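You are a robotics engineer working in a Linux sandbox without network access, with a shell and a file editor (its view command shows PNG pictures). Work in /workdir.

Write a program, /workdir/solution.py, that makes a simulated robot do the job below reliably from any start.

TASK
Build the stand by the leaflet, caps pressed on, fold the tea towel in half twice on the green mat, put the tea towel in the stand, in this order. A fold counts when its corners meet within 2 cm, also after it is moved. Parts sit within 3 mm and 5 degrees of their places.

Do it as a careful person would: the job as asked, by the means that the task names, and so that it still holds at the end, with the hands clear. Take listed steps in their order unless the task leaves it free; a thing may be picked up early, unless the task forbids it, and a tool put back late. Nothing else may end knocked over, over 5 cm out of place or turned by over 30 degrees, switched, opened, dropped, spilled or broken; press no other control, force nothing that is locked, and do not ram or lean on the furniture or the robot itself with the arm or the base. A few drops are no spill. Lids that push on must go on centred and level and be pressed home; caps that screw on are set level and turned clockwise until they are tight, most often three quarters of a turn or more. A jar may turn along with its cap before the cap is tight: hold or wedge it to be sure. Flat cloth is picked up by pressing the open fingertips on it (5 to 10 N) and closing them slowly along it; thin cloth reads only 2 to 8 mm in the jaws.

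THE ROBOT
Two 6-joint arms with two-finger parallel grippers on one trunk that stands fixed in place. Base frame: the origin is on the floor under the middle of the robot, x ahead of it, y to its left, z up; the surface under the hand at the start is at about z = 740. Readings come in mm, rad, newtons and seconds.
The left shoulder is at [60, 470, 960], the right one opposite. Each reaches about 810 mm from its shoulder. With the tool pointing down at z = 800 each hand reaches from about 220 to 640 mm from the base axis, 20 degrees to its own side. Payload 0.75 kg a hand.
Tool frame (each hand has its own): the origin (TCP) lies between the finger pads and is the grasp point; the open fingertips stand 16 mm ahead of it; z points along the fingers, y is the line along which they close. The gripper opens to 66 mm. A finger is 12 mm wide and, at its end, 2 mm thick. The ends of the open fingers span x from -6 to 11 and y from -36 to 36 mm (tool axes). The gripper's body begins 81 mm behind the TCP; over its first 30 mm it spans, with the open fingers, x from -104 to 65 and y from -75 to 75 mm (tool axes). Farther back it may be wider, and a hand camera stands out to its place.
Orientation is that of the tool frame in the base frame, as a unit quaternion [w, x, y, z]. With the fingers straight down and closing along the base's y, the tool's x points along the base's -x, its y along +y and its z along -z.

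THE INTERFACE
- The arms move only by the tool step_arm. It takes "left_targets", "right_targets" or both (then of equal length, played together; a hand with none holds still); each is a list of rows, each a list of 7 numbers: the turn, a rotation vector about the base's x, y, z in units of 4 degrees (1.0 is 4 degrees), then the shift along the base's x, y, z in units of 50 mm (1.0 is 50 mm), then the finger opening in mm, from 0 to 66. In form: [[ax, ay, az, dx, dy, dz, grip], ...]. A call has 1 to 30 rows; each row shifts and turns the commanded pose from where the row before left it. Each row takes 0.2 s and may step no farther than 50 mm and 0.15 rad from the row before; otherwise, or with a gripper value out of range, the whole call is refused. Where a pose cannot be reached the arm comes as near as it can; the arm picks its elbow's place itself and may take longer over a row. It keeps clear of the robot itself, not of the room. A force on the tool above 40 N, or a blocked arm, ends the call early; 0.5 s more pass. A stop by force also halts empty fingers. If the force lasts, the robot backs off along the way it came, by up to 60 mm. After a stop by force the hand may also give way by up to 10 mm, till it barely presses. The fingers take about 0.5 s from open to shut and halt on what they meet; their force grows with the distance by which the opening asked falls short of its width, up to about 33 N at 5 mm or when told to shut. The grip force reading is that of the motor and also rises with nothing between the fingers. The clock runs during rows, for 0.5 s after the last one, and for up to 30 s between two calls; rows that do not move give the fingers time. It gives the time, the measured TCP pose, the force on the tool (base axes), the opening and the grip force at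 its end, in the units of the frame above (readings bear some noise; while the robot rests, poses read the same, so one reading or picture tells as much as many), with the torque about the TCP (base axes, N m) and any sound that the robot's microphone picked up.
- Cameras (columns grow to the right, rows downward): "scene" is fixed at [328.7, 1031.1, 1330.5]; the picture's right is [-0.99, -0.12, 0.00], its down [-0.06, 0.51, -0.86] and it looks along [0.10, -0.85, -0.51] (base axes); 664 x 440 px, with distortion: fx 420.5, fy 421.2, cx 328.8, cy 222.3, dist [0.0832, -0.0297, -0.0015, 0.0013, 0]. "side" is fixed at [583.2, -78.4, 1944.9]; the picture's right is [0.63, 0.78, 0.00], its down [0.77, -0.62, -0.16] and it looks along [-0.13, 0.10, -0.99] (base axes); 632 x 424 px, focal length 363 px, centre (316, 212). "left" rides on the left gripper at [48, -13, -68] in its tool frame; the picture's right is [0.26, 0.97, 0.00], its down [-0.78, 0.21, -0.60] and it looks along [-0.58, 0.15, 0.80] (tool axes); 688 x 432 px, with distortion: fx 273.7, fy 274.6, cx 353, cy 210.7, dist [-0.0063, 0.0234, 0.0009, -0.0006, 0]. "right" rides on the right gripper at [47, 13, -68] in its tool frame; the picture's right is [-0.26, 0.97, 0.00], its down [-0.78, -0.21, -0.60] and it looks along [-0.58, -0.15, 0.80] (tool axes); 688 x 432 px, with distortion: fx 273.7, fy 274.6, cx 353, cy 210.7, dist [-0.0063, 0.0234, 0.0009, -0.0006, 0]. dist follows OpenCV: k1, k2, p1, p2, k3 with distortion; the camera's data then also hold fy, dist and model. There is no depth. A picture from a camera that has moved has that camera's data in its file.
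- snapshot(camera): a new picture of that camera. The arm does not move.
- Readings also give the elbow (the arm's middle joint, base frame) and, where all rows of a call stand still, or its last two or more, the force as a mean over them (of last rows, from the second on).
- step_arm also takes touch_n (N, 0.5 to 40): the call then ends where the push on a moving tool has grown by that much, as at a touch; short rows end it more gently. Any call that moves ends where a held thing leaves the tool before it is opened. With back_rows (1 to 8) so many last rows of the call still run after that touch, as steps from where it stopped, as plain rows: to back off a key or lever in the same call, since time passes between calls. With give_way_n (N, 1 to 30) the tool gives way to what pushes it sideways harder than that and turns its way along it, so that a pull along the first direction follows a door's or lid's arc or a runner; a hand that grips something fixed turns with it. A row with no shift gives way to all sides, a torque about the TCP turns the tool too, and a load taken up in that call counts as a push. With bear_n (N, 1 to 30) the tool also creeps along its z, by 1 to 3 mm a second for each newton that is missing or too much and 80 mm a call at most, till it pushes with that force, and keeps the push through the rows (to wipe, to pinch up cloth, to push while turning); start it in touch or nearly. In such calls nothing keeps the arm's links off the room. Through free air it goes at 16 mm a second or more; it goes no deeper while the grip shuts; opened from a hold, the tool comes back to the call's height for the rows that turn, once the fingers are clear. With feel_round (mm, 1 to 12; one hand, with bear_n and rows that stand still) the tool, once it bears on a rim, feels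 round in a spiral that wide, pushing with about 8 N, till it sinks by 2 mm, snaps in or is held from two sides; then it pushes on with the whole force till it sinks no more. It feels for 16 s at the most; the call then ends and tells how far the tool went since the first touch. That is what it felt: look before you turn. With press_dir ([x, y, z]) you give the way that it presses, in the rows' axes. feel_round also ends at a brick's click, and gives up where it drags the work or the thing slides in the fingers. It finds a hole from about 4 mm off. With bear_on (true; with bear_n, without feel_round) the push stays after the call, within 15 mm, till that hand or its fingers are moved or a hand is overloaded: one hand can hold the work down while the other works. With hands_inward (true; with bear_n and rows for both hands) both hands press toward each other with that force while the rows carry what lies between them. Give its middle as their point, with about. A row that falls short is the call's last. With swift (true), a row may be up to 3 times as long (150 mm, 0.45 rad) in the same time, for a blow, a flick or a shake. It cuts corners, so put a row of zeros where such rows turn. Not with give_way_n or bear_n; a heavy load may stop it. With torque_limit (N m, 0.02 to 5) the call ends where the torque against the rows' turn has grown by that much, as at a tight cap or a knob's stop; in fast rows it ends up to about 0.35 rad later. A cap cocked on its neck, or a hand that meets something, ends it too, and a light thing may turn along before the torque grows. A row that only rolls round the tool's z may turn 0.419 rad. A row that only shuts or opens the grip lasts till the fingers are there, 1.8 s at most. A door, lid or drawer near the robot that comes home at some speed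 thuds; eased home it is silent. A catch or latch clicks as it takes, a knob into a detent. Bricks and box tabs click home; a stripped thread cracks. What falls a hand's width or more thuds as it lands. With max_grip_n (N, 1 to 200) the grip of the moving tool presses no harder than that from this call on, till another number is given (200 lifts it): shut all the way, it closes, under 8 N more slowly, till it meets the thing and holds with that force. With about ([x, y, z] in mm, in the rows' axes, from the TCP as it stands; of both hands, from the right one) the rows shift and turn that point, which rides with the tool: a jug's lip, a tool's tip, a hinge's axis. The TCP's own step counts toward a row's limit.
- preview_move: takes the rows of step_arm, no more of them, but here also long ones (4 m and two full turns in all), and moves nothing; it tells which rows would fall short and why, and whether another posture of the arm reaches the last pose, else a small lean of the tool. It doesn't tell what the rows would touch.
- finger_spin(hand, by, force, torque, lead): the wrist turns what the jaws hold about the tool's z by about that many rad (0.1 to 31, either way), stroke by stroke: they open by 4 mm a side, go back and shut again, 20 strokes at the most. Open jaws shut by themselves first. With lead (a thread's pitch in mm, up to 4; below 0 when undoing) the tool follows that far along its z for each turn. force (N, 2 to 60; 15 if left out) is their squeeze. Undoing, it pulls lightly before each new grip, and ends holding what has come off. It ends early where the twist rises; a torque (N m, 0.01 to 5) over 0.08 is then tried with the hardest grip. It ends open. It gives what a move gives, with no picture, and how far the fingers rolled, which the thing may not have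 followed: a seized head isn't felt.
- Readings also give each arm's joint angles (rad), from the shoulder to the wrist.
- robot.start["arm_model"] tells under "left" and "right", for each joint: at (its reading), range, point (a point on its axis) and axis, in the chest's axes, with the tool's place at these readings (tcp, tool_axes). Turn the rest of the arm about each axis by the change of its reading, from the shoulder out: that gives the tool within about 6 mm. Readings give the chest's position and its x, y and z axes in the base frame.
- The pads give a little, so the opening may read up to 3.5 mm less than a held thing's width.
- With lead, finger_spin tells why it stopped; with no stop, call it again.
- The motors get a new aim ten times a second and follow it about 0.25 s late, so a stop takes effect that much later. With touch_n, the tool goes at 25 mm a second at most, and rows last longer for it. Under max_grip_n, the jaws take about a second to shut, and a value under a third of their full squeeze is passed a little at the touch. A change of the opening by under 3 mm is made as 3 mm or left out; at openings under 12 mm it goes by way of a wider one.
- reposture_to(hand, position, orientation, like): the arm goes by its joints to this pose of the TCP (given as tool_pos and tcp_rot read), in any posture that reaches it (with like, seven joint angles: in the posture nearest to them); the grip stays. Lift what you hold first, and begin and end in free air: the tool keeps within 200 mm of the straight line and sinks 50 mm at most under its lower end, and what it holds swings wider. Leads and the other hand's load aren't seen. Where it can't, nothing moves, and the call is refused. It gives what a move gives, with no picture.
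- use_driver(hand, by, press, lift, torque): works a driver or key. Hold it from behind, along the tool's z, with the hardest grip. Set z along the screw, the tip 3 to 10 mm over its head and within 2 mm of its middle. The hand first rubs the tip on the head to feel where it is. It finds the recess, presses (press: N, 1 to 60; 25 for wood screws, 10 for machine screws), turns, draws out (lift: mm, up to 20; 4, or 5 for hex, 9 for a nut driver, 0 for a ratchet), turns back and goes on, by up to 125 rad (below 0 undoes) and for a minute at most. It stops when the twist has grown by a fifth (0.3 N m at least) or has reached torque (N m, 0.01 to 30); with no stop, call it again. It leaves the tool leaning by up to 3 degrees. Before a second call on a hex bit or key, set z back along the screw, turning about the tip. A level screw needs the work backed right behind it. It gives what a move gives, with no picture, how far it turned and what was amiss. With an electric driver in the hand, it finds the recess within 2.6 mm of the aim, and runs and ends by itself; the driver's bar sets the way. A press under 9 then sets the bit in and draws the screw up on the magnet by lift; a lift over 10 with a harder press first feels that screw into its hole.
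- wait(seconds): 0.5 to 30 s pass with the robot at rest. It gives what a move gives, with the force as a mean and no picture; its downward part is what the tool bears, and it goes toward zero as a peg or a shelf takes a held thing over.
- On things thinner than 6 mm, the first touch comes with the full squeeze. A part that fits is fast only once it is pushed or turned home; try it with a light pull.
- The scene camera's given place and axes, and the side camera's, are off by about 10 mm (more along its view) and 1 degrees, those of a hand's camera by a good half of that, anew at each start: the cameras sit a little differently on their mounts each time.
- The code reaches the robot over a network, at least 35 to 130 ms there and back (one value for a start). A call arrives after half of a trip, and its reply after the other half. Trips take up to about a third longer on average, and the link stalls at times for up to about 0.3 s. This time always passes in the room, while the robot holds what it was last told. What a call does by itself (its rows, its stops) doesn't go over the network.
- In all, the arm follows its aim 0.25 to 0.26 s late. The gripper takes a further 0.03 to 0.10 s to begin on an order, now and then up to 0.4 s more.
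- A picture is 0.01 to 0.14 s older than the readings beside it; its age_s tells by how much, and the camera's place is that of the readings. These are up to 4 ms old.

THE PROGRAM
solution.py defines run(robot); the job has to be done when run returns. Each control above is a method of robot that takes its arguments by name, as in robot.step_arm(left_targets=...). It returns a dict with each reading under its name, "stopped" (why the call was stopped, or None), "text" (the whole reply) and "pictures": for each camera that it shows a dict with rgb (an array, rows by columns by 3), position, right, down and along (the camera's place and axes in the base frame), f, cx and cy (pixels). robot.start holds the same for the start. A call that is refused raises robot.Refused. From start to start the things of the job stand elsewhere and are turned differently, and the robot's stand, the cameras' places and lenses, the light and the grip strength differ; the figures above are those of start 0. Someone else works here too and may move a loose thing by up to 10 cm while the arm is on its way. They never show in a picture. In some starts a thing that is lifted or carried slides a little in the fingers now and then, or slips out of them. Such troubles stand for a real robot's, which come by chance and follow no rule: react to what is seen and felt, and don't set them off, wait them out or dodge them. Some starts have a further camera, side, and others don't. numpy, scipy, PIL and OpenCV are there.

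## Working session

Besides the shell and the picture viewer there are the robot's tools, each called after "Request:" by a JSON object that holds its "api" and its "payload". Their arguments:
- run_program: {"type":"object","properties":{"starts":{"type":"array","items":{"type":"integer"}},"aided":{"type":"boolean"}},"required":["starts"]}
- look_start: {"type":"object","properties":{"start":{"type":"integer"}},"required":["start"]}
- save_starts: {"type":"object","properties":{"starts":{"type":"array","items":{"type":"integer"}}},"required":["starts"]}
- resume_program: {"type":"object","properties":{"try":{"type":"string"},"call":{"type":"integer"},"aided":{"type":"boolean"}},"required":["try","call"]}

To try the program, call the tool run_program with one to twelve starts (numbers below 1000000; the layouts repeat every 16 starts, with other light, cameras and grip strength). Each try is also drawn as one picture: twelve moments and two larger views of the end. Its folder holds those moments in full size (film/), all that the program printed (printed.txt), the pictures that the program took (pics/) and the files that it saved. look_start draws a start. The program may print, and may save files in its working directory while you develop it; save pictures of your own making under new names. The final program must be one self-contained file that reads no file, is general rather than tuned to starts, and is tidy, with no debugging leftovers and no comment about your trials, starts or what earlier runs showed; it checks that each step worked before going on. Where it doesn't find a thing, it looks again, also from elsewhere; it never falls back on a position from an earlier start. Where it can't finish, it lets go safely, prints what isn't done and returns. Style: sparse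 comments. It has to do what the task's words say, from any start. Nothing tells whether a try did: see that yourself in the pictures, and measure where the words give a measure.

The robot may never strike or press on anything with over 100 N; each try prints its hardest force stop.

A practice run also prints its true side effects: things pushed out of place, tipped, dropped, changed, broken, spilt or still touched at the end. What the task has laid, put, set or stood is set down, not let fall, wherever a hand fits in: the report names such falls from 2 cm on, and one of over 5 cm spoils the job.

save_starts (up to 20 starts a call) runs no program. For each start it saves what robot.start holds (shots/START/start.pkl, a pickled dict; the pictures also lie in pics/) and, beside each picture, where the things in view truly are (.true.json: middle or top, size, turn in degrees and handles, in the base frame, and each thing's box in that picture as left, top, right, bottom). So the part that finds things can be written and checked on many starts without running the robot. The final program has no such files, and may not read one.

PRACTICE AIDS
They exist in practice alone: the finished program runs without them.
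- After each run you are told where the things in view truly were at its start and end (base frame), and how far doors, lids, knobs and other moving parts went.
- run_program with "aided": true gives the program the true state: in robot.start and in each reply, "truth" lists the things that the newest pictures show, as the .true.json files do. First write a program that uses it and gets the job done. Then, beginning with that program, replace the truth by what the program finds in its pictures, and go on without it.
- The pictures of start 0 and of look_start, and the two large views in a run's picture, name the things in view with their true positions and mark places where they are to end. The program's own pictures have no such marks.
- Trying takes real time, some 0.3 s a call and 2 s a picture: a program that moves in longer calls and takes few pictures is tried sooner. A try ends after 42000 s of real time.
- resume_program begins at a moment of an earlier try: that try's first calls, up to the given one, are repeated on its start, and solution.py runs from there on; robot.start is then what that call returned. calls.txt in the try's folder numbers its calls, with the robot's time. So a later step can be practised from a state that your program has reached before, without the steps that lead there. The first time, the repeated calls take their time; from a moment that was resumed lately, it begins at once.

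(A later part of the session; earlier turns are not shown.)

```bash
cd /workdir && cat src/h_towel.py
```

```text
# ---------------------------------------------------------------- the towel

P = dict(aside=12, ahead=18, roll=15, rate=2.4, outside=6, slide=4, taut=7, scoop2=64, hem2=50, reach=275, low=9, across2=8, force=10, roll2=0, pin=8,  #dev
         lanes=((0, -108, 10), (-20, -85, 7), (20, -85, 7)), scoop3=60, lag=0, tilt3=0.8, force3=12, tilt2=0.7, force2=14, twist=12,  #dev
         stops=((-10, 80, 72, 0), (-5, 0, 65, 0), (0, -75, 60, 0), (-45, -50, 55, 45), (-62, 0, 50, 90), (-52, 0, 20, 90)))  #dev
PINCH = 48.0
STAND_BOX = [list(itertools.product(np.linspace(-146, 146, 9), (-116, 116), (-12, 0)))]
BUILT_BOX = [list(itertools.product(np.linspace(-146, 146, 9), (-116, 116), (-12, WOOD_TOP)))]
HALF_WIDTH = 68.0


def over(arm, point, heading, pitch=0.0, roll=0.0):
    """The fingertips at point, the hand leaning as far as its reach asks for."""
    point = np.asarray(point, float)
    pose = frame(point, spin(toward(heading) * roll)) @ tip_pose(np.zeros(3), heading, pitch)
    return leaned(arm, pose, point, 0.12)


def tips(arm):
    return apply(arm.pose, TIP * UP)


class Folder(Builder):
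    """Folds the towel and lays it in the stand."""

    def cloth(self, shots):
        box = BUILT_BOX if self.built else STAND_BOX
        return ClothView([shot.without(box, self.stand) for shot in shots], self.mat)

    def look_over_mat(self, places, tag):
        shots = []
        for arm in self.arms:
            shots += [self.look(arm, np.array([x, self.mat[1, 3] + arm.side * 160, CLOTH]), 0, 340, 12, 8, tag) for x in places]
            self.rest(arm)
        return self.cloth(shots)

    def lane(self):
        """The y at which the open towel lies on the mat, clear of the stand."""
        return max(self.mat[1, 3] + np.clip(-self.mat[1, 3], -15, 15), apply(self.stand, STAND_BOX[0])[:, 1].max() + 225)

    def square_towel(self, ahead):
        """Slides the open towel until it lies square, so far ahead of the mat's middle; returns its pose."""
        for attempt in range(3):
            towel, share = self.look_over_mat((310, 460, 600), 'towel').whole(TOWEL)
            home = frame([self.mat[0, 3] + ahead, self.lane(), CLOTH])
            say('TOWEL', towel[:3, 3], float(deg(bearing(towel[:, 0]))), float(share), 'home', home[:3, 3]); peek(self, 'towel')  #dev
            if share < 0.4:
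                raise Trouble('the towel does not lie open')
            spots = {arm: np.array([np.clip((home - towel)[0, 3], -60, 45), arm.side * 145, 0]) for arm in self.arms}
            if attempt == 2 or max(norm(apply(home, spot) - apply(towel, spot)) for spot in spots.values()) < 16:
                return towel
            self.slide(towel, home, spots)

    def pinch_corner(self, arm, towel):
        """Pinches up the far corner on the arm's side; returns the hand's pitch."""
        corner = towel @ frame([TOWEL[0], arm.side * TOWEL[1], 0])
        shot = self.look(arm, apply(corner, [-25, -arm.side * 25, 0]), 0, 210, 13, 12, 'corner')
        corner, share = self.cloth([shot]).corner(corner, arm.side, (50, 50), 40)
        say('CORNER', arm.name, corner[:3, 3], float(deg(bearing(corner[:, 0]))), float(share))  #dev
        if share < 0.6:
            raise Trouble('a corner of the towel is not where it was')
        heading, inward = bearing(corner[:, 0]), -arm.side * corner[:3, 1]
        end = apply(corner, [-P['ahead'], 0, 0]) + (P['aside'] + PINCH) * inward
        pitch = least_pitch(arm, end - 8 * corner[:3, 0], heading)
        end -= 18 * pitch * corner[:3, 0]
        start = end - (PINCH / 2 - 1) * inward
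        self.travel(arm, tip_pose(start + 70 * UP, heading, pitch), tip_pose(start + 9 * UP, heading, pitch), opening=PINCH)
        self.settle(arm, within=2)
        self.move(arm, tip_pose(start - 6 * UP, heading, pitch), speed=30)
        self.move_together({arm: [tip_pose(end - 6 * UP, heading, pitch)]}, speed=12, pressing=True, grips={arm: 0})
        self.jaws(arm, 0, 2)
        say('PINCH', arm.name, float(deg(pitch)), arm.opening, arm.force, (arm.pose - arm.goal)[:3, 3])  #dev
        self.move(arm, tip_pose(end + 14 * UP, heading, pitch), speed=60)
        if arm.opening < 1:
            raise Trouble(f'the {arm.name} hand missed the towel')
        return pitch

    def far_corners(self, edge, legs, reach, tag):
        """The corners at both ends of a far edge as each hand sees them from where it is, and how well."""
        found = [self.cloth([self.shoot(arm, tag)]).corner(edge @ frame([0, arm.side * TOWEL[1], 0]), arm.side, legs, reach, 6)
                 for arm in self.arms]
        corners, shares = np.array([corner[:3, 3] for corner, _ in found]), np.array([share for _, share in found])
        c = peek(self, tag); say('FAR', tag, corners[:, :2].ravel(), shares, *([] if c is None else ['lower', (corners - c[[0, 1]])[:, :2].ravel(), 'top', (corners - c[[3, 2]])[:, :2].ravel()]))  #dev
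        return corners, shares

    def fold_lengthwise(self):
        """Lifts the towel by its far corners, lays half of it toward the robot and the other half back over it."""
        towel = self.square_towel(-42)
        pitches = {arm: self.pinch_corner(arm, towel) for arm in self.arms}
        span, length = norm((self.left.goal - self.right.goal)[:2, 3]), 2 * TOWEL[0] - P['ahead']
        edge = frame([self.mat[0, 3] - 12, self.lane() - 10, CLOTH])

        def both(*stops):
            """Each stop: where the held edge is, from where it is to end, its height and the added pitch and roll."""
            return {arm: [over(arm, apply(edge, [x - P['ahead'], arm.side * span / 2, height]), bearing(edge[:, 0]),
                               min(pitch + rad(lean), rad(38)), arm.side * rad(roll)) for x, height, lean, roll in stops]
                    for arm, pitch in pitches.items()}

        lift = both((95, length, 35, 0))
        self.move_together({arm: [shifted(arm.goal, [-40, 0, 120])] + lift[arm] for arm in self.arms}, speed=120)
        for _ in range(8):
            span += 8
            self.move_together(both((95, length, 35, 0)))
            reached = (tips(self.left) - tips(self.right))[1]
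            if span - reached > 4:
                break
        span = reached
        say('span', span, self.left.opening, self.right.opening); peek(self, 'hang')  #dev
        self.move_together(both((75, length - 70, 30, 0), (-20, 145, 15, 0), (-104, 140, 5, 0)), speed=80)
        edge = shifted(edge, [-8, 10, 0])
        stops = (-80, 80, 25, 0), (-35, 44, 35, 0)
        for look in range(4):
            self.move_together(both(*stops), speed=80)
            expected = apply(edge, [[0, TOWEL[1], 0], [0, -TOWEL[1], 0]])
            corners, shares = self.far_corners(edge, (16, 30), 16 if look and shares.min() > 0.45 else 40, 'edge')
            corners = np.where(shares[:, None] > 0.45, corners, expected + 6 * edge[:3, 0])
            edge = frame(corners.mean(0), rz(bearing(corners[0] - corners[1]) - np.pi / 2))
            if look and shares.min() > 0.45:
                break
            stops = (-10, 28, 28, 0),
        self.strip = edge @ frame([-HALF_WIDTH, 0, 0])
        edge = edge @ frame([-2, 8, 0])
        self.move_together(both((0, 24, 5, P['roll']), (1, 8, 0, P['roll'] / 2)), speed=60)
        self.move_together(both((1, -2, 0, 0)), speed=30)
        span += 60
        self.move_together(both((1, -2, 0, 0)), speed=20, pressing=True, grips=dict.fromkeys(self.arms, PINCH))
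        say('released', edge[:2, 3], float(deg(bearing(edge[:, 0]))), *[(arm.pose - arm.goal)[:3, 3] for arm in self.arms])  #dev
        self.move_together({arm: [raised(arm.pose, 15), leaned(arm, raised(arm.goal, 130))] for arm in self.arms}, speed=80)
        peek(self, 'laid1')  #dev
        self.free_hands()

    def slide(self, start, end, spots):
        """Presses the fingertips on spots of the towel, {arm: spot}, and takes it, taut, from one level pose to another."""
        middle = np.mean(list(spots.values()), axis=0)

        def poses(height, *shares):
            return {arm: [over(arm, apply(blend(start, end, share), spot + P['taut'] * (share > 0) * unit(spot - middle)) + height * UP, 0)
                          for share in shares] for arm, spot in spots.items()}

        for arm in spots:
            self.travel(arm, *poses(45, 0)[arm], *poses(14, 0)[arm], opening=0)
        self.move_together(poses(2, 0), speed=30)
        self.move_together(poses(2, 0.05, 0.25, 0.5, 0.75, 1), speed=50, push=dict.fromkeys(spots, -P['slide'] * UP))
        say('   slide', *[tips(arm) - apply(end, spot) for arm, spot in spots.items()], float(norm(tips(self.left) - tips(self.right))))  #dev
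        for arm in spots:
            arm.goal = arm.pose
        self.move_together({arm: [raised(arm.pose, 15), leaned(arm, raised(arm.pose, 70))] for arm in spots}, speed=80)
        for arm in spots:
            self.rest(arm)

    def measure_end(self, arm, guess):
        """The end of the folded towel near guess, with x pointing out of it, and half its width."""
        for _ in range(2):
            spot = apply(guess, [-15, 0, 0])
            view = self.cloth([self.look(arm, spot, arm.natural_heading(spot), 280, 14, 12, 'end')])
            found = [view.corner(guess @ frame([0, side * HALF_WIDTH, 0]), side, (45, 45), 45, 18) for side in (1, -1)]
            (first, second), share = (corner[:3, 3] for corner, _ in found), min(share for _, share in found)
            say('END', arm.name, first, second, float(norm(first - second)), float(deg(bearing(first - second))) - 90, float(share)); peek(self, 'end')  #dev
            if share > 0.5 and abs(norm(first - second) / 2 - HALF_WIDTH) < 12:
                return frame((first + second) / 2, rz(bearing(first - second) - np.pi / 2)), norm(first - second) / 2
            guess = frame((first + second) / 2, guess[:3, :3])
        raise Trouble('an end of the towel is not where it was')

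    def scoop(self, arm, edge, opening, tilt=2.0, force=10):
        """Gathers all layers at an edge, whose x points into the cloth: one finger pins them and the other sweeps in."""
        inward, pin = edge[:3, 0], apply(edge, [opening - P['outside'], 0, 0])
        heading = handy(arm, pin, bearing(edge[:, 1]))
        hand = frame(pin, spin(np.cross(inward, UP) * rad(tilt)))
        pitch = max(least_pitch(arm, spot, heading) for spot in (pin, edge[:3, 3]))
        poses = [hand @ tip_pose(ahead * inward, heading, pitch) for ahead in np.linspace(-opening / 2, P['lag'], int(opening / P['rate']))]
        self.travel(arm, raised(poses[0], 50), raised(poses[0], 14), opening=opening)
        self.settle(arm, within=2)
        self.move(arm, poses[0], speed=30)
        push = {arm: -force * UP}
        self.move_together({arm: poses[:1] * 3}, speed=0, push=push)
        self.move_together({arm: poses[1:]}, speed=0, grips={arm: 0}, push=push)
        self.jaws(arm, 0, 2)
        say('SCOOP', np.r_[arm.opening, arm.force, tips(arm) - apply(arm.goal, TIP * UP)]); peek(self, 'scooped')  #dev
        self.move(arm, shifted(poses[-1], 15 * UP - P['lag'] * inward), speed=60)
        if arm.opening < 1:
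            raise Trouble(f'the {arm.name} hand missed the towel')

    def fold_across(self):
        """The right hand lays the right end on the left one, which the left hand watches."""
        arm, hem = self.right, P['hem2']
        near, half = self.measure_end(arm, self.strip @ frame([0, -TOWEL[1], 0], rz(-np.pi / 2)))
        near = near @ HALF_TURN
        self.scoop(arm, near @ frame([0, -P['across2'], 0]), P['scoop2'], P['tilt2'], P['force2'])
        far = near @ frame([P['reach'], 0, 0])

        def path(*stops):
            """Each stop: where the held end is from the far one, its height and the hand's roll."""
            return [over(arm, apply(far, [x - hem, -P['across2'], height]), bearing(far[:, 0]) - np.pi / 2, 0, rad(roll))
                    for x, height, roll in stops]

        self.move(arm, *path((-225, 60, 0), (-265, 110, 0), (-235, 120, 0), (-180, 140, 0), (-130, 120, 10)), speed=80)
        far, half = self.measure_end(self.left, far)
        say('FAR', apply(inverse(near), far[:3, 3]), float(deg(bearing(far[:, 0]) - bearing(near[:, 0]))), arm.opening)  #dev
        watch(self, self.left, apply(far, [-25, -10, 15]), bearing(-far[:, 0]) + 0.2, 250, 45)  #dev
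        roll, low = P['roll2'], P['low']
        self.move(arm, *path((-60, 80, 0), (-25, 45, roll), (-6, 24, roll), (0, 14, roll)), speed=60)
        self.settle(arm, within=2, tries=3)
        peek(self, 'low')  #dev
        self.move(arm, *path((0, low, roll)), speed=30)
        rise = OPEN / 2 * abs(arm.goal[2, 1])
        self.move_together({arm: [raised(arm.goal, rise)]}, speed=4, grips={arm: OPEN})
        self.jaws(arm, OPEN, 2)
        peek(self, 'opened')  #dev
        self.move(arm, shifted(arm.pose, -15 * arm.pose[:3, 2]), leaned(arm, shifted(arm.goal, -70 * arm.goal[:3, 2])), speed=60)
        peek(self, 'left')  #dev
        self.open_end = far
        checkpoint(self, 'laid')  #dev
        self.smooth()

    def smooth(self):
        """The right hand holds the fold down while the left one strokes the hem flat."""
        far, heading = self.open_end, bearing(self.open_end[:, 0])
        self.watcher = None  #dev
        pin = over(self.right, apply(far, [-186, 0, 0]), heading - np.pi / 2, 0, rad(25))
        self.right.grip = 0
        self.move(self.right, raised(pin, 70), raised(pin, 25))
        self.move(self.right, raised(pin, 4), speed=30)
        self.move_together({self.right: [raised(pin, 4)] * 3}, speed=0, push={self.right: -P['pin'] * UP})
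        for y, start, height in P['lanes']:
            poses = [tip_pose(apply(far, [x, y, z]), heading + np.pi, rad(35))
                     for x, z in ((-20, 60), (start, 55), (start, height + 4), (start + 15, height), (-8, height), (-8, 55))]
            self.move(self.left, *poses[:3])
            self.settle(self.left, within=2, tries=3)
            self.move(self.left, *poses[3:5], speed=40)
            say('STROKE', tips(self.left) - apply(self.left.goal, TIP * UP), tips(self.right) - apply(self.right.goal, TIP * UP))  #dev
            self.move(self.left, poses[5])
            peek(self, 'combed')  #dev
        self.move(self.left, shifted(self.left.goal, [0, 80, 60]))
        self.move(self.right, raised(self.right.pose, 15), raised(pin, 70), speed=60)
        watch(self, self.left, apply(far, [-25, -10, 15]), bearing(-far[:, 0]) + 0.2, 250, 45); peek(self, 'done'); self.watcher = None  #dev
        self.rest(self.left)

    def stow(self):
        """Draws the towel by its fold over the left wall, turns it inside the stand and lays it down."""
        arm = self.right
        middle, gate = apply(self.open_end, [-FOLDED[1], 0, 0]), apply(self.stand, [10, DOWEL_Y, 0])
        shift = np.array([gate[0] - middle[0], max(gate[1] + 185 - middle[1], 0), 0])
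        self.drag(arm, middle + 6 * UP, middle + shift + 6 * UP, 0)
        end, _ = self.measure_end(arm, shifted(self.open_end, shift) @ frame([-2 * FOLDED[1], 0, 0]) @ HALF_TURN)
        self.scoop(arm, end @ HALF_TURN, P['scoop3'], P['tilt3'], P['force3'])
        heading, ahead = bearing(end[:, 1]), bearing(self.stand[:, 0])

        def inside(x, y, height, turn=0, offset=0):
            return tip_pose(apply(self.stand, [x, y, height] + offset * toward(rad(90 - turn))), ahead - rad(turn), rad(10))

        self.move(arm, tip_pose(apply(end, [-35, 0, 85]), heading), speed=60)
        peek(self, 'stow')  #dev
        for stop in (5, 80, 68), (5, 0, 60), (5, -95, 50), (5, -97, 38):
            self.move(arm, inside(*stop), speed=60)
            if not self.watcher: watch(self, self.left, apply(self.stand, [-10, 130, 20]), -1.2, 400, 45)  #dev
        peek(self, 'stow')  #dev
        self.move_together({arm: [inside(5, -125, 38)]}, speed=20, grips={arm: 56})
        self.move(arm, raised(arm.goal, 40))
        peek(self, 'stow')  #dev
        arm.grip = OPEN
        self.move(arm, inside(15, -45, 76, 0, 40), inside(15, -45, 20, 0, 40))
        self.move(arm, inside(15, -45, 4, 0, 40), speed=30)
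        for stop in (15, -45, 4, 0), (10, -40, 4, 30), (5, -28, 4, 60), (0, 0, 4, 90):
            self.move_together({arm: [inside(*stop, 40)]}, speed=60, push={arm: -P['twist'] * UP})
            peek(self, 'stow'); say('TURN', tips(arm) - apply(arm.goal, TIP * UP), deg(turn_of(arm.pose @ inverse(arm.goal))))  #dev
        arm.goal = arm.pose
        self.move(arm, raised(arm.pose, 15), raised(arm.pose, 120), speed=80)
        peek(self, 'stow')  #dev
        self.look(arm, self.stand[:3, 3], ahead + 1.3, 330, 14, 8, 'stowed')
```

```bash
cd /workdir && cat src/a_geom.py src/b_arm.py
```

```text
"""Builds the tea towel stand, folds the towel twice and lays it in the stand.

Lengths are in mm. Poses are 4 x 4 matrices in the base frame.
"""
import contextlib
import copy
import functools
import itertools
import re

import cv2
import numpy as np
from scipy.optimize import least_squares
from scipy.spatial.transform import Rotation

import pickle, time, traceback  #dev
LOG = open('log.txt', 'w') if __name__ != 'sol' else None  #dev
KEPT = []  #dev
def say(*a):  #dev
    with np.printoptions(precision=2, suppress=True, linewidth=250):  #dev
        print(*[round(x, 2) if isinstance(x, float) else x for x in a], file=LOG, flush=True)  #dev
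def packed(rgb):  #dev
    return cv2.imencode('.jpg', np.ascontiguousarray(rgb[..., ::-1]), [cv2.IMWRITE_JPEG_QUALITY, 95, cv2.IMWRITE_JPEG_SAMPLING_FACTOR, 0x111111])[1]  #dev
def keep(*a):  #dev
    if LOG:  #dev
        with open('log.pkl', 'ab') as f:  #dev
            pickle.dump(a, f)  #dev

TABLE = 740.0
UP = np.array([0.0, 0.0, 1.0])
rad, deg, norm = np.radians, np.degrees, np.linalg.norm


class Trouble(Exception):
    """A step that did not work."""


# ---------------------------------------------------------------- geometry

def rx(a):
    c, s = np.cos(a), np.sin(a)
    return np.array([[1, 0, 0], [0, c, -s], [0, s, c]])


def ry(a):
    c, s = np.cos(a), np.sin(a)
    return np.array([[c, 0, s], [0, 1, 0], [-s, 0, c]])


def rz(a):
    c, s = np.cos(a), np.sin(a)
    return np.array([[c, -s, 0], [s, c, 0], [0, 0, 1]])


def spin(vector):
    return cv2.Rodrigues(np.asarray(vector, float))[0]


def turn_of(matrix):
    return Rotation.from_matrix(matrix[:3, :3]).as_rotvec()


def frame(position=(0, 0, 0), axes=np.eye(3)):
    pose = np.eye(4)
    pose[:3, :3], pose[:3, 3] = axes, position
    return pose


def inverse(pose):
    return frame(-pose[:3, :3].T @ pose[:3, 3], pose[:3, :3].T)


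def apply(pose, points):
    return np.asarray(points, float) @ pose[:3, :3].T + pose[:3, 3]


def shifted(pose, by):
    return frame(pose[:3, 3] + by, pose[:3, :3])


def raised(pose, by):
    return shifted(pose, by * UP)


def blend(a, b, share):
    axes = spin(share * turn_of(b @ inverse(a))) @ a[:3, :3]
    return frame(a[:3, 3] + share * (b[:3, 3] - a[:3, 3]), axes)


def unit(vector):
    return vector / max(norm(vector), 1e-9)


def wrap(angle, period=2 * np.pi):
    return (angle + period / 2) % period - period / 2


def bearing(vector):
    return np.arctan2(vector[1], vector[0])


def toward(angle):
    return np.array([np.cos(angle), np.sin(angle), 0.0])


def at_height(point, z):
    return np.array([point[0], point[1], z])


def tool_pose(position, heading, pitch=0.0, roll=0.0):
    """Fingers down; the hand camera looks along heading, and pitch leans the fingers that way."""
    return frame(position, rz(heading) @ rx(roll) @ ry(np.pi - pitch))


def heading_of(pose):
    return bearing(pose[:3, 1]) - np.pi / 2


# ---------------------------------------------------------------- arms

UPPER_ARM, FOREARM, HAND = np.array([59.6, 0.0, 300.0]), 300.0, 199.8
TIP = 16.0
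OPEN = 66.0
SIDEWAYS = [0, 3, 5]
JOINT_LOW = np.array([-2.0, -1.6, 0.45, -2.6, 0.15, -2.9])
JOINT_HIGH = np.array([2.0, 1.17, 2.95, 2.6, 2.1, 2.9])
FRICTION, LOAD_FRICTION = rad([0.33, 0.1, 0.38, 0.15, 0.1, 0.2]), rad([0, 0.08, 0, 0, 0, 0])
SAG = rad([0.0, 0.13, 0.085, 0.0, 0.0, 0.0])
GIVE = rad([0.25, 0.25, 0.25, 0.8, 0.6, 0.8])


class Arm:
    """Kinematics, calibration and friction state of one arm."""

    def __init__(self, name, start):
        self.name = name
        self.side = 1 if name == 'left' else -1
        self.shoulder = np.array(start['arm_model'][name]['point'][1]) + start['chest position']
        self.errors = np.zeros(16)
        self.tint = np.ones(3, np.float32)
        self.grip, self.taken = OPEN, None
        self.update(start)
        self.aim, self.steps = self.read.copy(), 0
        self.slack = np.zeros(6)
        self.goal = self.pose
        self.mount = inverse(self.fk(self.read)) @ camera_pose(start['pictures'][name])

    def update(self, reply):
        w, x, y, z = reply[self.name + '_tcp_rot']
        axes = Rotation.from_quat([x, y, z, w]).as_matrix()
        self.read = self.ik(frame(reply[self.name + '_tool_pos'], axes))
        self.opening = reply[self.name + '_grip_width']
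        self.force = np.array(reply[self.name + '_contact_force'])

    def fk(self, q):
        upper = rz(q[0]) @ ry(q[1])
        fore = upper @ ry(q[2])
        axes = fore @ rz(q[3]) @ ry(q[4]) @ rz(q[5])
        return frame(self.shoulder + upper @ UPPER_ARM + FOREARM * fore[:, 2] + HAND * axes[:, 2], axes)

    def ik(self, pose):
        wrist = pose[:3, 3] - HAND * pose[:3, 2] - self.shoulder
        upper, crook = norm(UPPER_ARM), np.arctan2(UPPER_ARM[0], UPPER_ARM[2])
        bend = np.arccos(np.clip((wrist @ wrist - upper ** 2 - FOREARM ** 2) / (2 * upper * FOREARM), -1, 1))
        waist = bearing(wrist)
        lift = (np.arctan2(norm(wrist[:2]), wrist[2]) - crook
                - np.arctan2(FOREARM * np.sin(bend), upper + FOREARM * np.cos(bend)))
        rest = (rz(waist) @ ry(lift + bend + crook)).T @ pose[:3, :3]
        return np.array([waist, lift, bend + crook, bearing(rest[:, 2]),
                         np.arccos(np.clip(rest[2, 2], -1, 1)), np.arctan2(rest[2, 1], -rest[2, 0])])

    def margin(self, pose):
        """How far the nearest joint is from its limit at this pose; below zero it is out of reach."""
        q = self.ik(pose)
        return min((q - JOINT_LOW).min(), (JOINT_HIGH - q).min())

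    @staticmethod
    def load(q):
        """Rough gravity torque on each joint, N m."""
        fore = ry(q[1] + q[2])
        hand = fore @ rz(q[3]) @ ry(q[4])
        lever = np.cross(hand[:, 2], -0.7 * UP)
        elbow = lever[1] + 4.1 * fore[0, 2]
        shoulder = elbow + 0.024 * (ry(q[1]) @ UPPER_ARM)[0]
        return np.array([0.0, shoulder, elbow, lever @ fore[:, 2], lever @ hand[:, 1], 0.0])

    def offsets(self, q, errors=None):
        errors = self.errors if errors is None else errors
        flex = np.r_[0, errors[12:16], 0] * (self.load(q) - [0, 8, 4, 0, 0, 0])
        return rad(errors[:6] + flex)

    def true_camera(self, q, errors=None):
        errors = self.errors if errors is None else errors
        mount = frame(self.mount[:3, 3] + errors[6:9], spin(rad(errors[9:12])) @ self.mount[:3, :3])
        return self.fk(q + self.offsets(q, errors)) @ mount

    @property
    def pose(self):
        return self.fk(self.read + self.offsets(self.read))

    def reading_for(self, pose):
        q = self.ik(pose)
        return q - self.offsets(q)

    def lag(self, q, slack):
        """How far the joints rest from their aim after moving in the directions slack (-1 to 1)."""
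        load = self.load(q)
        return SAG * load - slack * (FRICTION + LOAD_FRICTION * np.abs(load))

    def torques(self, q, force):
        """The joint torques, in N m, with which the fingertips exert a force."""
        tip = apply(self.fk(q), TIP * UP)
        return np.array([(apply(self.fk(q + 1e-3 * joint), TIP * UP) - tip) @ force for joint in np.eye(6)])

    def natural_heading(self, point):
        return bearing(point - self.shoulder)


def camera_pose(picture):
    axes = np.array([picture['right'], picture['down'], picture['along']], float).T
    return frame(picture['position'], Rotation.from_matrix(axes).as_matrix())


class Rig:
    """Moves the arms to true poses and takes pictures."""

    def __init__(self, robot):
        self.robot = robot
        self.left, self.right = Arm('left', robot.start), Arm('right', robot.start)
        self.arms = (self.left, self.right)
        self.clock = 0.0  #dev
        self.calls = 0  #dev
        self.truth = robot.start.get('truth')  #dev

    def note(self, reply):
        for arm in self.arms:
            arm.update(reply)
        self.clock = reply['clock']  #dev
        self.calls += 1  #dev
        self.reply = reply  #dev
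        for line in reply['text'].split('\n'):  #dev
            if 'sound' in line.lower() or 'heard' in line.lower(): say('   SOUND', self.calls, line)  #dev
        return reply

    def aim_at(self, arm, q):
        """Gives the arm an absolute aim: steps let its aim drift, and after a stop it is not known."""
        aim = arm.fk(q)
        x, y, z, w = Rotation.from_matrix(aim[:3, :3]).as_quat()
        self.note(self.robot.reposture_to(hand=arm.name, position=aim[:3, 3].tolist(), orientation=[w, x, y, z]))
        arm.aim, arm.steps = q, 0

    def resync(self, arm, pose):
        q = arm.reading_for(pose)
        arm.goal, arm.slack = pose, np.clip((q - arm.read) / rad(0.3), -1, 1)
        self.aim_at(arm, q - arm.lag(q, arm.slack))

    def send(self, aims, grips=None, **options):
        """Plays joint aims, {arm: [q, ...]}, ramping to any new grips; returns why it was stopped, if it was."""
        count, first = len(next(iter(aims.values()))), 0
        widths = {arm: np.linspace(arm.grip, (grips or {}).get(arm, arm.grip), count + 1)[1:] for arm in aims}
        while first < count:
            rows, part = {}, slice(first, first + 30)
            for arm, path in aims.items():
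                poses = [arm.fk(q) for q in [arm.aim] + path[part]]
                rows[arm.name + '_targets'] = [
                    [*(deg(turn_of(b @ inverse(a))) / 4).tolist(), *((b - a)[:3, 3] / 50).tolist(), float(width)]
                    for a, b, width in zip(poses, poses[1:], widths[arm][part])]
                arm.aim, arm.grip, arm.steps = path[part][-1], widths[arm][part][-1], arm.steps + 1
            reply = self.note(self.robot.step_arm(**rows, **options))
            keep('step', self.calls, [(a.name, a.aim.copy(), a.read.copy(), a.force, np.array(reply[a.name + '_moment']), reply.get(a.name + '_mean force'), a.slack.copy()) for a in aims])  #dev
            stopped = reply['stopped'] or ('out of reach' if 'out of reach' in reply['text'] else None)
            if stopped: say('   STOP', stopped, [l for l in reply['text'].split('\n') if 'reach' in l])  #dev
            slip = re.search(r'row (\d+).*left the tool', stopped or '')
            if slip and grips:
                # Cloth that shifts between moving jaws counts as lost.
                first += int(slip[1])
                for arm in aims:
                    arm.grip = widths[arm][first - 1]
                    self.aim_at(arm, aims[arm][first - 1])
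            elif stopped:
                for arm in aims:
                    self.resync(arm, arm.pose)
                return stopped
            else:
                first += 30
        return None

    @staticmethod
    def eased(paths, speed):
        """The places on the paths, counted in poses, of rows that ease in and out."""
        spans = np.max([[max(norm((b - a)[:3, 3]), 270 * norm(turn_of(b @ inverse(a))), 1e-3)
                         for a, b in zip(path, path[1:])] for path in paths], axis=0)
        marks, steps = np.r_[0, np.cumsum(spans)], []
        while sum(steps) < marks[-1]:
            steps.insert(0, min(0.2 * speed, 6.0 * 2 ** min(len(steps), 4)))
        if len(steps) > 3:
            steps = [steps[0] / 2] + steps
        return np.interp(np.cumsum(steps) / sum(steps) * marks[-1], marks, np.arange(len(marks)))

    def follow(self, paths, speed=180.0, pressing=False, push=None, **options):
        """Moves along {arm: [pose, ...]} together, at no speed a row to each pose.

        push is {arm: the force to exert, one for all poses or one for each}.
        """
        paths = {arm: [arm.goal] + path for arm, path in paths.items()}
        count = len(next(iter(paths.values())))
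        places = self.eased(paths.values(), speed) if speed else range(1, count)
        aims, slacks = {}, {}
        for arm, path in paths.items():
            aims[arm] = []
            last, slack = arm.reading_for(path[0]), arm.slack
            for place in places:
                k = min(int(place), count - 2)
                pose = blend(path[k], path[k + 1], place - k)
                q = arm.reading_for(pose)
                if arm.margin(pose) < min(-0.06, arm.margin(path[0]) - 0.01) or abs(q[5] - last[5]) > 1:
                    raise Trouble(f'the {arm.name} arm cannot reach {pose[:3, 3].round()}')
                torque = arm.torques(q, np.resize(push[arm], (count - 1, 3))[min(int(np.ceil(place)), count - 1) - 1]) if push else np.zeros(6)
                slack = np.clip(slack + (q - last) / rad(0.1), -1, 1)
                slack[1:3] = np.where(np.abs(torque) > 0.3, np.sign(torque), slack)[1:3]
                if pressing:
                    slack[1] = max(slack[1], 0.3)
                last = q
                aims[arm].append(q + GIVE * torque - arm.lag(q, slack))
            slacks[arm] = slack
        aims = self.within_limits(aims)
        for arm, path in paths.items():
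            arm.goal, arm.slack = path[-1], slacks[arm]
        return self.send(aims, **options)

    @staticmethod
    def within_limits(aims):
        """Splits the rows that would step too far."""
        out = {arm: [] for arm in aims}
        for row in zip(*aims.values()):
            lasts = [out[arm][-1] if out[arm] else arm.aim for arm in aims]
            pairs = [(arm.fk(a), arm.fk(b)) for arm, a, b in zip(aims, lasts, row)]
            parts = int(max(max(norm((b - a)[:3, 3]) / 47, norm(turn_of(b @ inverse(a))) / 0.143) for a, b in pairs)) + 1
            for arm, a, b in zip(aims, lasts, row):
                out[arm] += [a + (b - a) * (k + 1) / parts for k in range(parts)]
        return out

    def move(self, arm, *poses, speed=180.0):
        """A free move; a wide turn of the wrist goes the way that its joint allows."""
        if arm.steps > 10 and arm.goal[2, 3] > TABLE + 120:
            with contextlib.suppress(self.robot.Refused):
                self.aim_at(arm, arm.aim)
        path = [arm.goal]
        for pose in poses:
            start, roll = path[-1], (arm.ik(path[-1])[5], arm.ik(pose)[5])
            if abs(roll[1] - roll[0]) > 1.5:
                for share in (0.25, 0.5, 0.75):
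                    fingers = unit(start[:3, 2] + share * (pose[:3, 2] - start[:3, 2]))
                    axes = spin(np.cross(start[:3, 2], fingers)) @ start[:3, :3]
                    q = arm.ik(frame(blend(start, pose, share)[:3, 3], axes))
                    path.append(arm.fk(np.r_[q[:5], roll[0] + share * (roll[1] - roll[0])]))
            path.append(pose)
        self.move_together({arm: path[1:]}, speed)

    def move_together(self, paths, speed=180.0, **options):
        stopped = self.follow(paths, speed, **options)
        if stopped:
            raise Trouble(f'a move was stopped: {stopped}')

    def settle(self, *arms, within=1.0, tries=5):
        """Works off what friction left of the way to the goal."""
        for _ in range(tries):
            aims = {}
            for arm in arms:
                miss = arm.goal @ inverse(arm.pose)
                if max(norm((arm.goal - arm.pose)[:3, 3]), 130 * norm(turn_of(miss))) < within:
                    continue
                q = arm.reading_for(arm.goal)
                due = np.abs(q - arm.read) > within * rad([0.055, 0.055, 0.08, 0.15, 0.15, 0.2])
                way = np.sign(q - arm.read)
                onward = due & (way * arm.slack > 0.99)
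                arm.slack = np.where(due, way, arm.slack)
                aim = np.where(onward, arm.aim + q - arm.read, np.where(due, q - arm.lag(q, 0.85 * arm.slack), arm.aim))
                aims[arm] = [(arm.aim + aim) / 2, aim]
            if not aims or self.send(aims):
                break
            say('      settle', *[np.r_[(a.goal - a.pose)[:3, 3], deg(turn_of(a.goal @ inverse(a.pose)))] for a in aims])  #dev

    def home_in(self, arm, pose, within=0.35, tries=14):
        """Comes down onto pose again and again, each time with only the joints that are still off."""
        want = arm.reading_for(pose)
        out, radius = toward(want[0]), norm((pose[:3, 3] - arm.shoulder)[:2])
        away = rad([0.6, -1.2, -1.3, 0.8, 2.5, 1.0])
        lag, back = arm.lag(want, -np.sign(away)), arm.lag(want, np.sign(away))
        moving, count, still = np.ones(6, bool), np.zeros(6), arm.aim
        for attempt in range(tries):
            rows = [want + away - back] * 2 + [want + share * away - lag for share in (0.5, 0.15, 0)]
            if self.send({arm: [np.where(moving, row, still) for row in rows]}):
                raise Trouble('the hand was stopped above the stand')
            count += moving
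            lag += moving * (arm.read - arm.aim - lag) / np.minimum(count, 3)
            still = arm.aim.copy()
            still[SIDEWAYS] = (arm.read - (lag + back) / 2)[SIDEWAYS]
            miss, turn = apply(pose, TIP * UP) - apply(arm.pose, TIP * UP), turn_of(pose @ inverse(arm.pose))[2]
            allowed = within * (1 + 0.08 * attempt)
            swing = miss @ np.cross(UP, out)
            moving[0] = abs(swing) > allowed
            moving[[1, 2, 4]] = abs(miss @ out) > 1.3 * allowed or abs(miss[2]) > 2
            want[0] = arm.read[0] + moving[0] * swing / radius
            twist = turn - (want[0] - arm.read[0])
            moving[3], moving[5] = False, 130 * abs(twist) > allowed
            want[5] = arm.read[5] - twist
            say('      home', np.array([miss @ out, swing, miss[2], deg(turn)]), moving.astype(int))  #dev
            if not moving.any():
                break
        arm.goal, arm.slack = arm.pose, -np.sign(away)
        arm.slack[SIDEWAYS] = 0
        return still - arm.read

    def jaws(self, arm, opening, rows=1, **options):
        arm.grip = opening
        self.send({arm: [arm.aim] * rows}, **options)
        return arm.opening

    def shoot(self, arm, tag=''):
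        reply = self.robot.snapshot(camera=arm.name)
        picture = reply['pictures'][arm.name]
        self.truth = reply.get('truth')  #dev
        shot = Shot(picture, arm)
        say('   shot', self.calls + 1, arm.name, tag, 't', self.clock, arm.pose[:3, 3])  #dev
        self.calls += 1  #dev
        keep('shot', self.calls, tag, arm.name, {**picture, 'rgb': packed(picture['rgb']), 'tint': arm.tint}, arm.errors.copy(), arm.mount, arm.opening, self.truth)  #dev
        return shot
```

```bash
cd /workdir && cat src/f_hand.py src/i_run.py dev/devtools.py dev/e47.py
```

```text
# ---------------------------------------------------------------- looking, taking and setting down

CAMERA_TURN = rad(14.5)
CLEAR = TABLE + 145


def leaned(arm, pose, pivot=None, margin=0.1):
    """The pose, leaned away from the shoulder about pivot just enough to be in reach."""
    pivot = pose[:3, 3] if pivot is None else pivot
    axis = toward(arm.natural_heading(pivot) - np.pi / 2)
    for angle in rad(np.arange(0, 60, 2.0)):
        option = frame(pivot, spin(axis * angle)) @ shifted(pose, -pivot)
        if arm.margin(option) > margin or arm.ik(option)[4] < JOINT_LOW[4] + margin:
            return option
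    return pose


def view_pose(arm, target, heading, distance, slant=9.0, tilt=0.0):
    """The camera faces heading and sees target slant degrees below its picture's top, tilt degrees off the vertical."""
    pose = tool_pose(target, heading - arm.side * CAMERA_TURN)
    sight = rz(heading) @ ry(np.pi - rad(slant)) @ UP
    pose = shifted(pose, -distance * sight - pose[:3, :3] @ arm.mount[:3, 3])
    pose = frame(target, spin(toward(heading - np.pi / 2) * rad(tilt - slant))) @ shifted(pose, -target)
    return leaned(arm, pose, target, 0.15)


def tip_pose(point, heading, pitch=0.0):
    """The tool with the lowest corner of its fingertips at point."""
    pose = tool_pose(point, heading, pitch)
    return shifted(pose, -pose[:3, :3] @ [8 * np.tanh(pitch * 8), 0, TIP])


def least_pitch(arm, point, heading, margin=0.12):
    for pitch in rad(np.arange(0, 41, 2.5)):
        if arm.margin(tip_pose(point, heading, pitch)) > margin:
            break
    return pitch


def handy(arm, point, heading):
    """heading or its opposite, whichever suits the wrist; it is biased toward the middle of the table."""
    best = arm.natural_heading(point) - 0.25 * arm.side
    return best + wrap(heading - best, np.pi)


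class Hands(Rig):
    """Moves that serve every kind of part."""

    def travel(self, arm, *poses, height=CLEAR, opening=None):
        """Goes to the first pose over the given height, and on through the others."""
        start, end = arm.goal, poses[0]
        over = [leaned(arm, raised(pose, height - pose[2, 3]), margin=0.0) for pose in (start, end) if pose[2, 3] < height - 1]
        if opening is not None and start[2, 3] < height - 1:
            self.move(arm, over.pop(0))
        arm.grip = arm.grip if opening is None else opening
        self.move(arm, *over, *poses)

    def rest(self, arm):
        self.travel(arm, tool_pose(arm.shoulder + [280, 0, 20], 0))

    def look(self, arm, target, heading, distance, slant=9.0, tilt=9.0, tag=''):
        self.travel(arm, view_pose(arm, target, heading, distance, slant, tilt), opening=OPEN if arm.grip else None)
        return self.shoot(arm, tag)

    def grasp(self, arm, pose, opening):
        """Comes down along the fingers and shuts them; returns the width held."""
        back = -pose[:3, 2]
        self.travel(arm, shifted(pose, 45 * back), shifted(pose, 22 * back), opening=opening)
        self.settle(arm, within=2.5, tries=2)
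        self.lower(arm, pose)
        arm.taken = pose
        return self.jaws(arm, 0)

    def lower(self, arm, pose):
        """Comes down to pose, the last of the way by the readings."""
        self.move(arm, raised(pose, 5), speed=50)
        for _ in range(2):
            left = arm.pose[2, 3] - pose[2, 3]
            if left > 1.2:
                self.sink(arm, [raised(arm.goal, -min(left - 0.3, 7))], arm.aim - arm.reading_for(arm.goal), 4.0)

    def let_go(self, arm, by=14.0):
        self.jaws(arm, min(arm.opening + by, OPEN))
        arm.taken = None
        self.move(arm, leaned(arm, shifted(arm.goal, -30 * arm.goal[:3, 2]), margin=0.0), speed=100)

    def free_hands(self):
        """Puts back what the hands hold and takes them out of the way."""
        for arm in sorted(self.arms, key=lambda arm: arm.taken is not None):
            if arm.taken is not None and self.jaws(arm, 0) > 4:
                self.travel(arm, raised(arm.taken, 20))
                self.lower(arm, arm.taken)
            if arm.grip < 1:
                self.let_go(arm)
            self.rest(arm)

    def sink(self, arm, poses, bias, step):
        """Goes through poses in short rows, with the offset of the aim that home_in has found."""
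        rows = []
        for a, b in zip([arm.goal] + poses, poses):
            count = int(norm((b - a)[:3, 3]) / step) + 1
            rows += [arm.reading_for(blend(a, b, (k + 1) / count)) + bias for k in range(count)]
        arm.goal = poses[-1]
        return self.send({arm: rows + rows[-1:]})

    def press(self, arm, forces, floor):
        """Pushes straight down with each force in turn, following what gives way until the tool is down to floor."""
        bias = arm.aim - arm.reading_for(arm.goal)
        for force in forces:
            arm.goal = frame(at_height(arm.goal[:3, 3], arm.pose[2, 3]), arm.goal[:3, :3])
            if arm.goal[2, 3] < floor:
                break
            q = arm.reading_for(arm.goal)
            aim = q + bias + GIVE * arm.torques(q, -force * UP)
            stopped = self.send({arm: [(arm.aim + aim) / 2, aim, aim]})
            say('   press', force, (arm.pose - arm.goal)[:3, 3], deg(turn_of(arm.pose @ inverse(arm.goal))), arm.force)  #dev
            if stopped:
                break

    def drag(self, arm, start, end, heading):
        """Presses the open fingertips on a spot and pulls it along."""
        pitch = max(least_pitch(arm, spot, heading) for spot in (start, end))
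        start, end = tip_pose(start, heading, pitch), tip_pose(end, heading, pitch)
        self.travel(arm, raised(start, 40), raised(start, 12), opening=OPEN)
        self.settle(arm, within=2)
        self.move(arm, raised(start, -3), speed=30)
        self.move_together({arm: [raised(end, -3)]}, speed=40, pressing=True)
        self.move(arm, raised(end, 50), speed=100)


# ---------------------------------------------------------------- the whole job

class Job(Folder):
    def steps(self):
        steps = [('calibrating the hands', self.prepare), ('making room', self.make_room), ('clearing the base', self.park_board)]
        steps += [(f'part {count + 1} of the stand', functools.partial(self.add, count)) for count in range(len(LEAFLET))]
        steps += [(f'cap {count + 1}', functools.partial(self.add_cap, seat)) for count, seat in enumerate(CAP_SEATS)]
        return steps + [('the first fold', self.fold_lengthwise), ('the second fold', self.fold_across), ('stowing the towel', self.stow)]

    def make_room(self):
        self.survey_stand()
        self.square_towel(22)
        self.free_hands()

    def attempt(self, step):
        """Runs a step; returns what went wrong, if anything did."""
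        try:
            step()
        except (Trouble, self.robot.Refused) as trouble:
            say('TROUBLE', self.calls, trouble, '|', *[f.name for f in traceback.extract_tb(trouble.__traceback__)[1:]]); peek(self, 'trouble')  #dev
            return trouble
        return None

    def work(self, steps):
        for done, (name, step) in enumerate(steps):
            for self.troubled in (False, True, True, True):
                trouble = self.attempt(step)
                if trouble is None:
                    break
                self.slats, self.caps = [], []
                self.attempt(self.free_hands)
            else:
                print(f'Stopped at {name}: {trouble}. Not done: {", ".join(name for name, _ in steps[done:])}.')
                return
            checkpoint(self, name)  #dev


def run(robot):
    job = Job(robot)
    job.work(job.steps())
def watch(rig, arm, target, heading, distance, tilt):
    rig.travel(arm, view_pose(arm, target, heading, distance, 10, tilt), opening=66)
    rig.watcher = arm.name

def peek(rig, tag, cams=('scene',)):
    cams = ([rig.watcher] if getattr(rig, 'watcher', None) else []) + list(cams)
    for c in cams:
        r = rig.robot.snapshot(camera=c); rig.calls += 1
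        keep('peek', tag, c, packed(r['pictures'][c]['rgb']))
    rig.truth = r.get('truth')
    for t in rig.truth or []:
        if t['name'] == 'tea towel':
            c = np.array(t['own_corners'])
            f = lambda v: str(np.round(v).astype(int).tolist()).replace(' ', '')
            say('PEEK', rig.calls, tag, f(c), 'gaps', f(c[3] - c[0]), f(c[2] - c[1]), *(['second', f(c[0] - c[1]), f(c[3] - c[2]), 'worst', round(max(norm(a - b) for a in c for b in c))] if norm(c[0] - c[1]) < 100 else []))
            return np.array(t['own_corners'])

def run_number():
    import os
    return int(os.path.basename(os.getcwd()).split('_')[0])

def start_number():
    import os
    return int(os.path.basename(os.getcwd()).split('start')[1].split('_')[0])

def checkpoint(job, tag):
    state = {k: v for k, v in vars(job).items() if k not in ('robot', 'reply', 'left', 'right', 'arms', 'built', 'slats', 'truth')}
    state.update(built=len(job.built), left=vars(job.left), right=vars(job.right))
    pickle.dump(state, open(f'state_{job.calls}.pkl', 'wb')); say('CHECKPOINT', tag, job.calls, 't', job.clock)

def restored(cls, robot, run, call):
    class R:
        start = pickle.load(open(f'/workdir/shots/{start_number() % 16}/start.pkl', 'rb'))
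    job = cls(R); job.robot = robot
    state = pickle.load(open(f'/workdir/runs/{run:03d}_start{start_number()}/state_{call}.pkl', 'rb'))
    for arm in job.arms: vars(arm).update(state.pop(arm.name))
    vars(job).update(state); job.built = LEAFLET[:job.built]
    return job
VARIANTS = {}
def run(robot):
    try:
        P.update(VARIANTS.get(start_number() // 16, {}))
        if start_number() == 28:
            job = restored(Job, robot, 100, 834)
            for arm in job.arms: job.aim_at(arm, arm.aim)
            return job.stow()
        job = Job(robot)
        job.prepare(); job.survey_stand()
        job.fold_lengthwise(); checkpoint(job, 'fold1')
        job.fold_across(); checkpoint(job, 'fold2')
    except Exception:
        say(traceback.format_exc())
```

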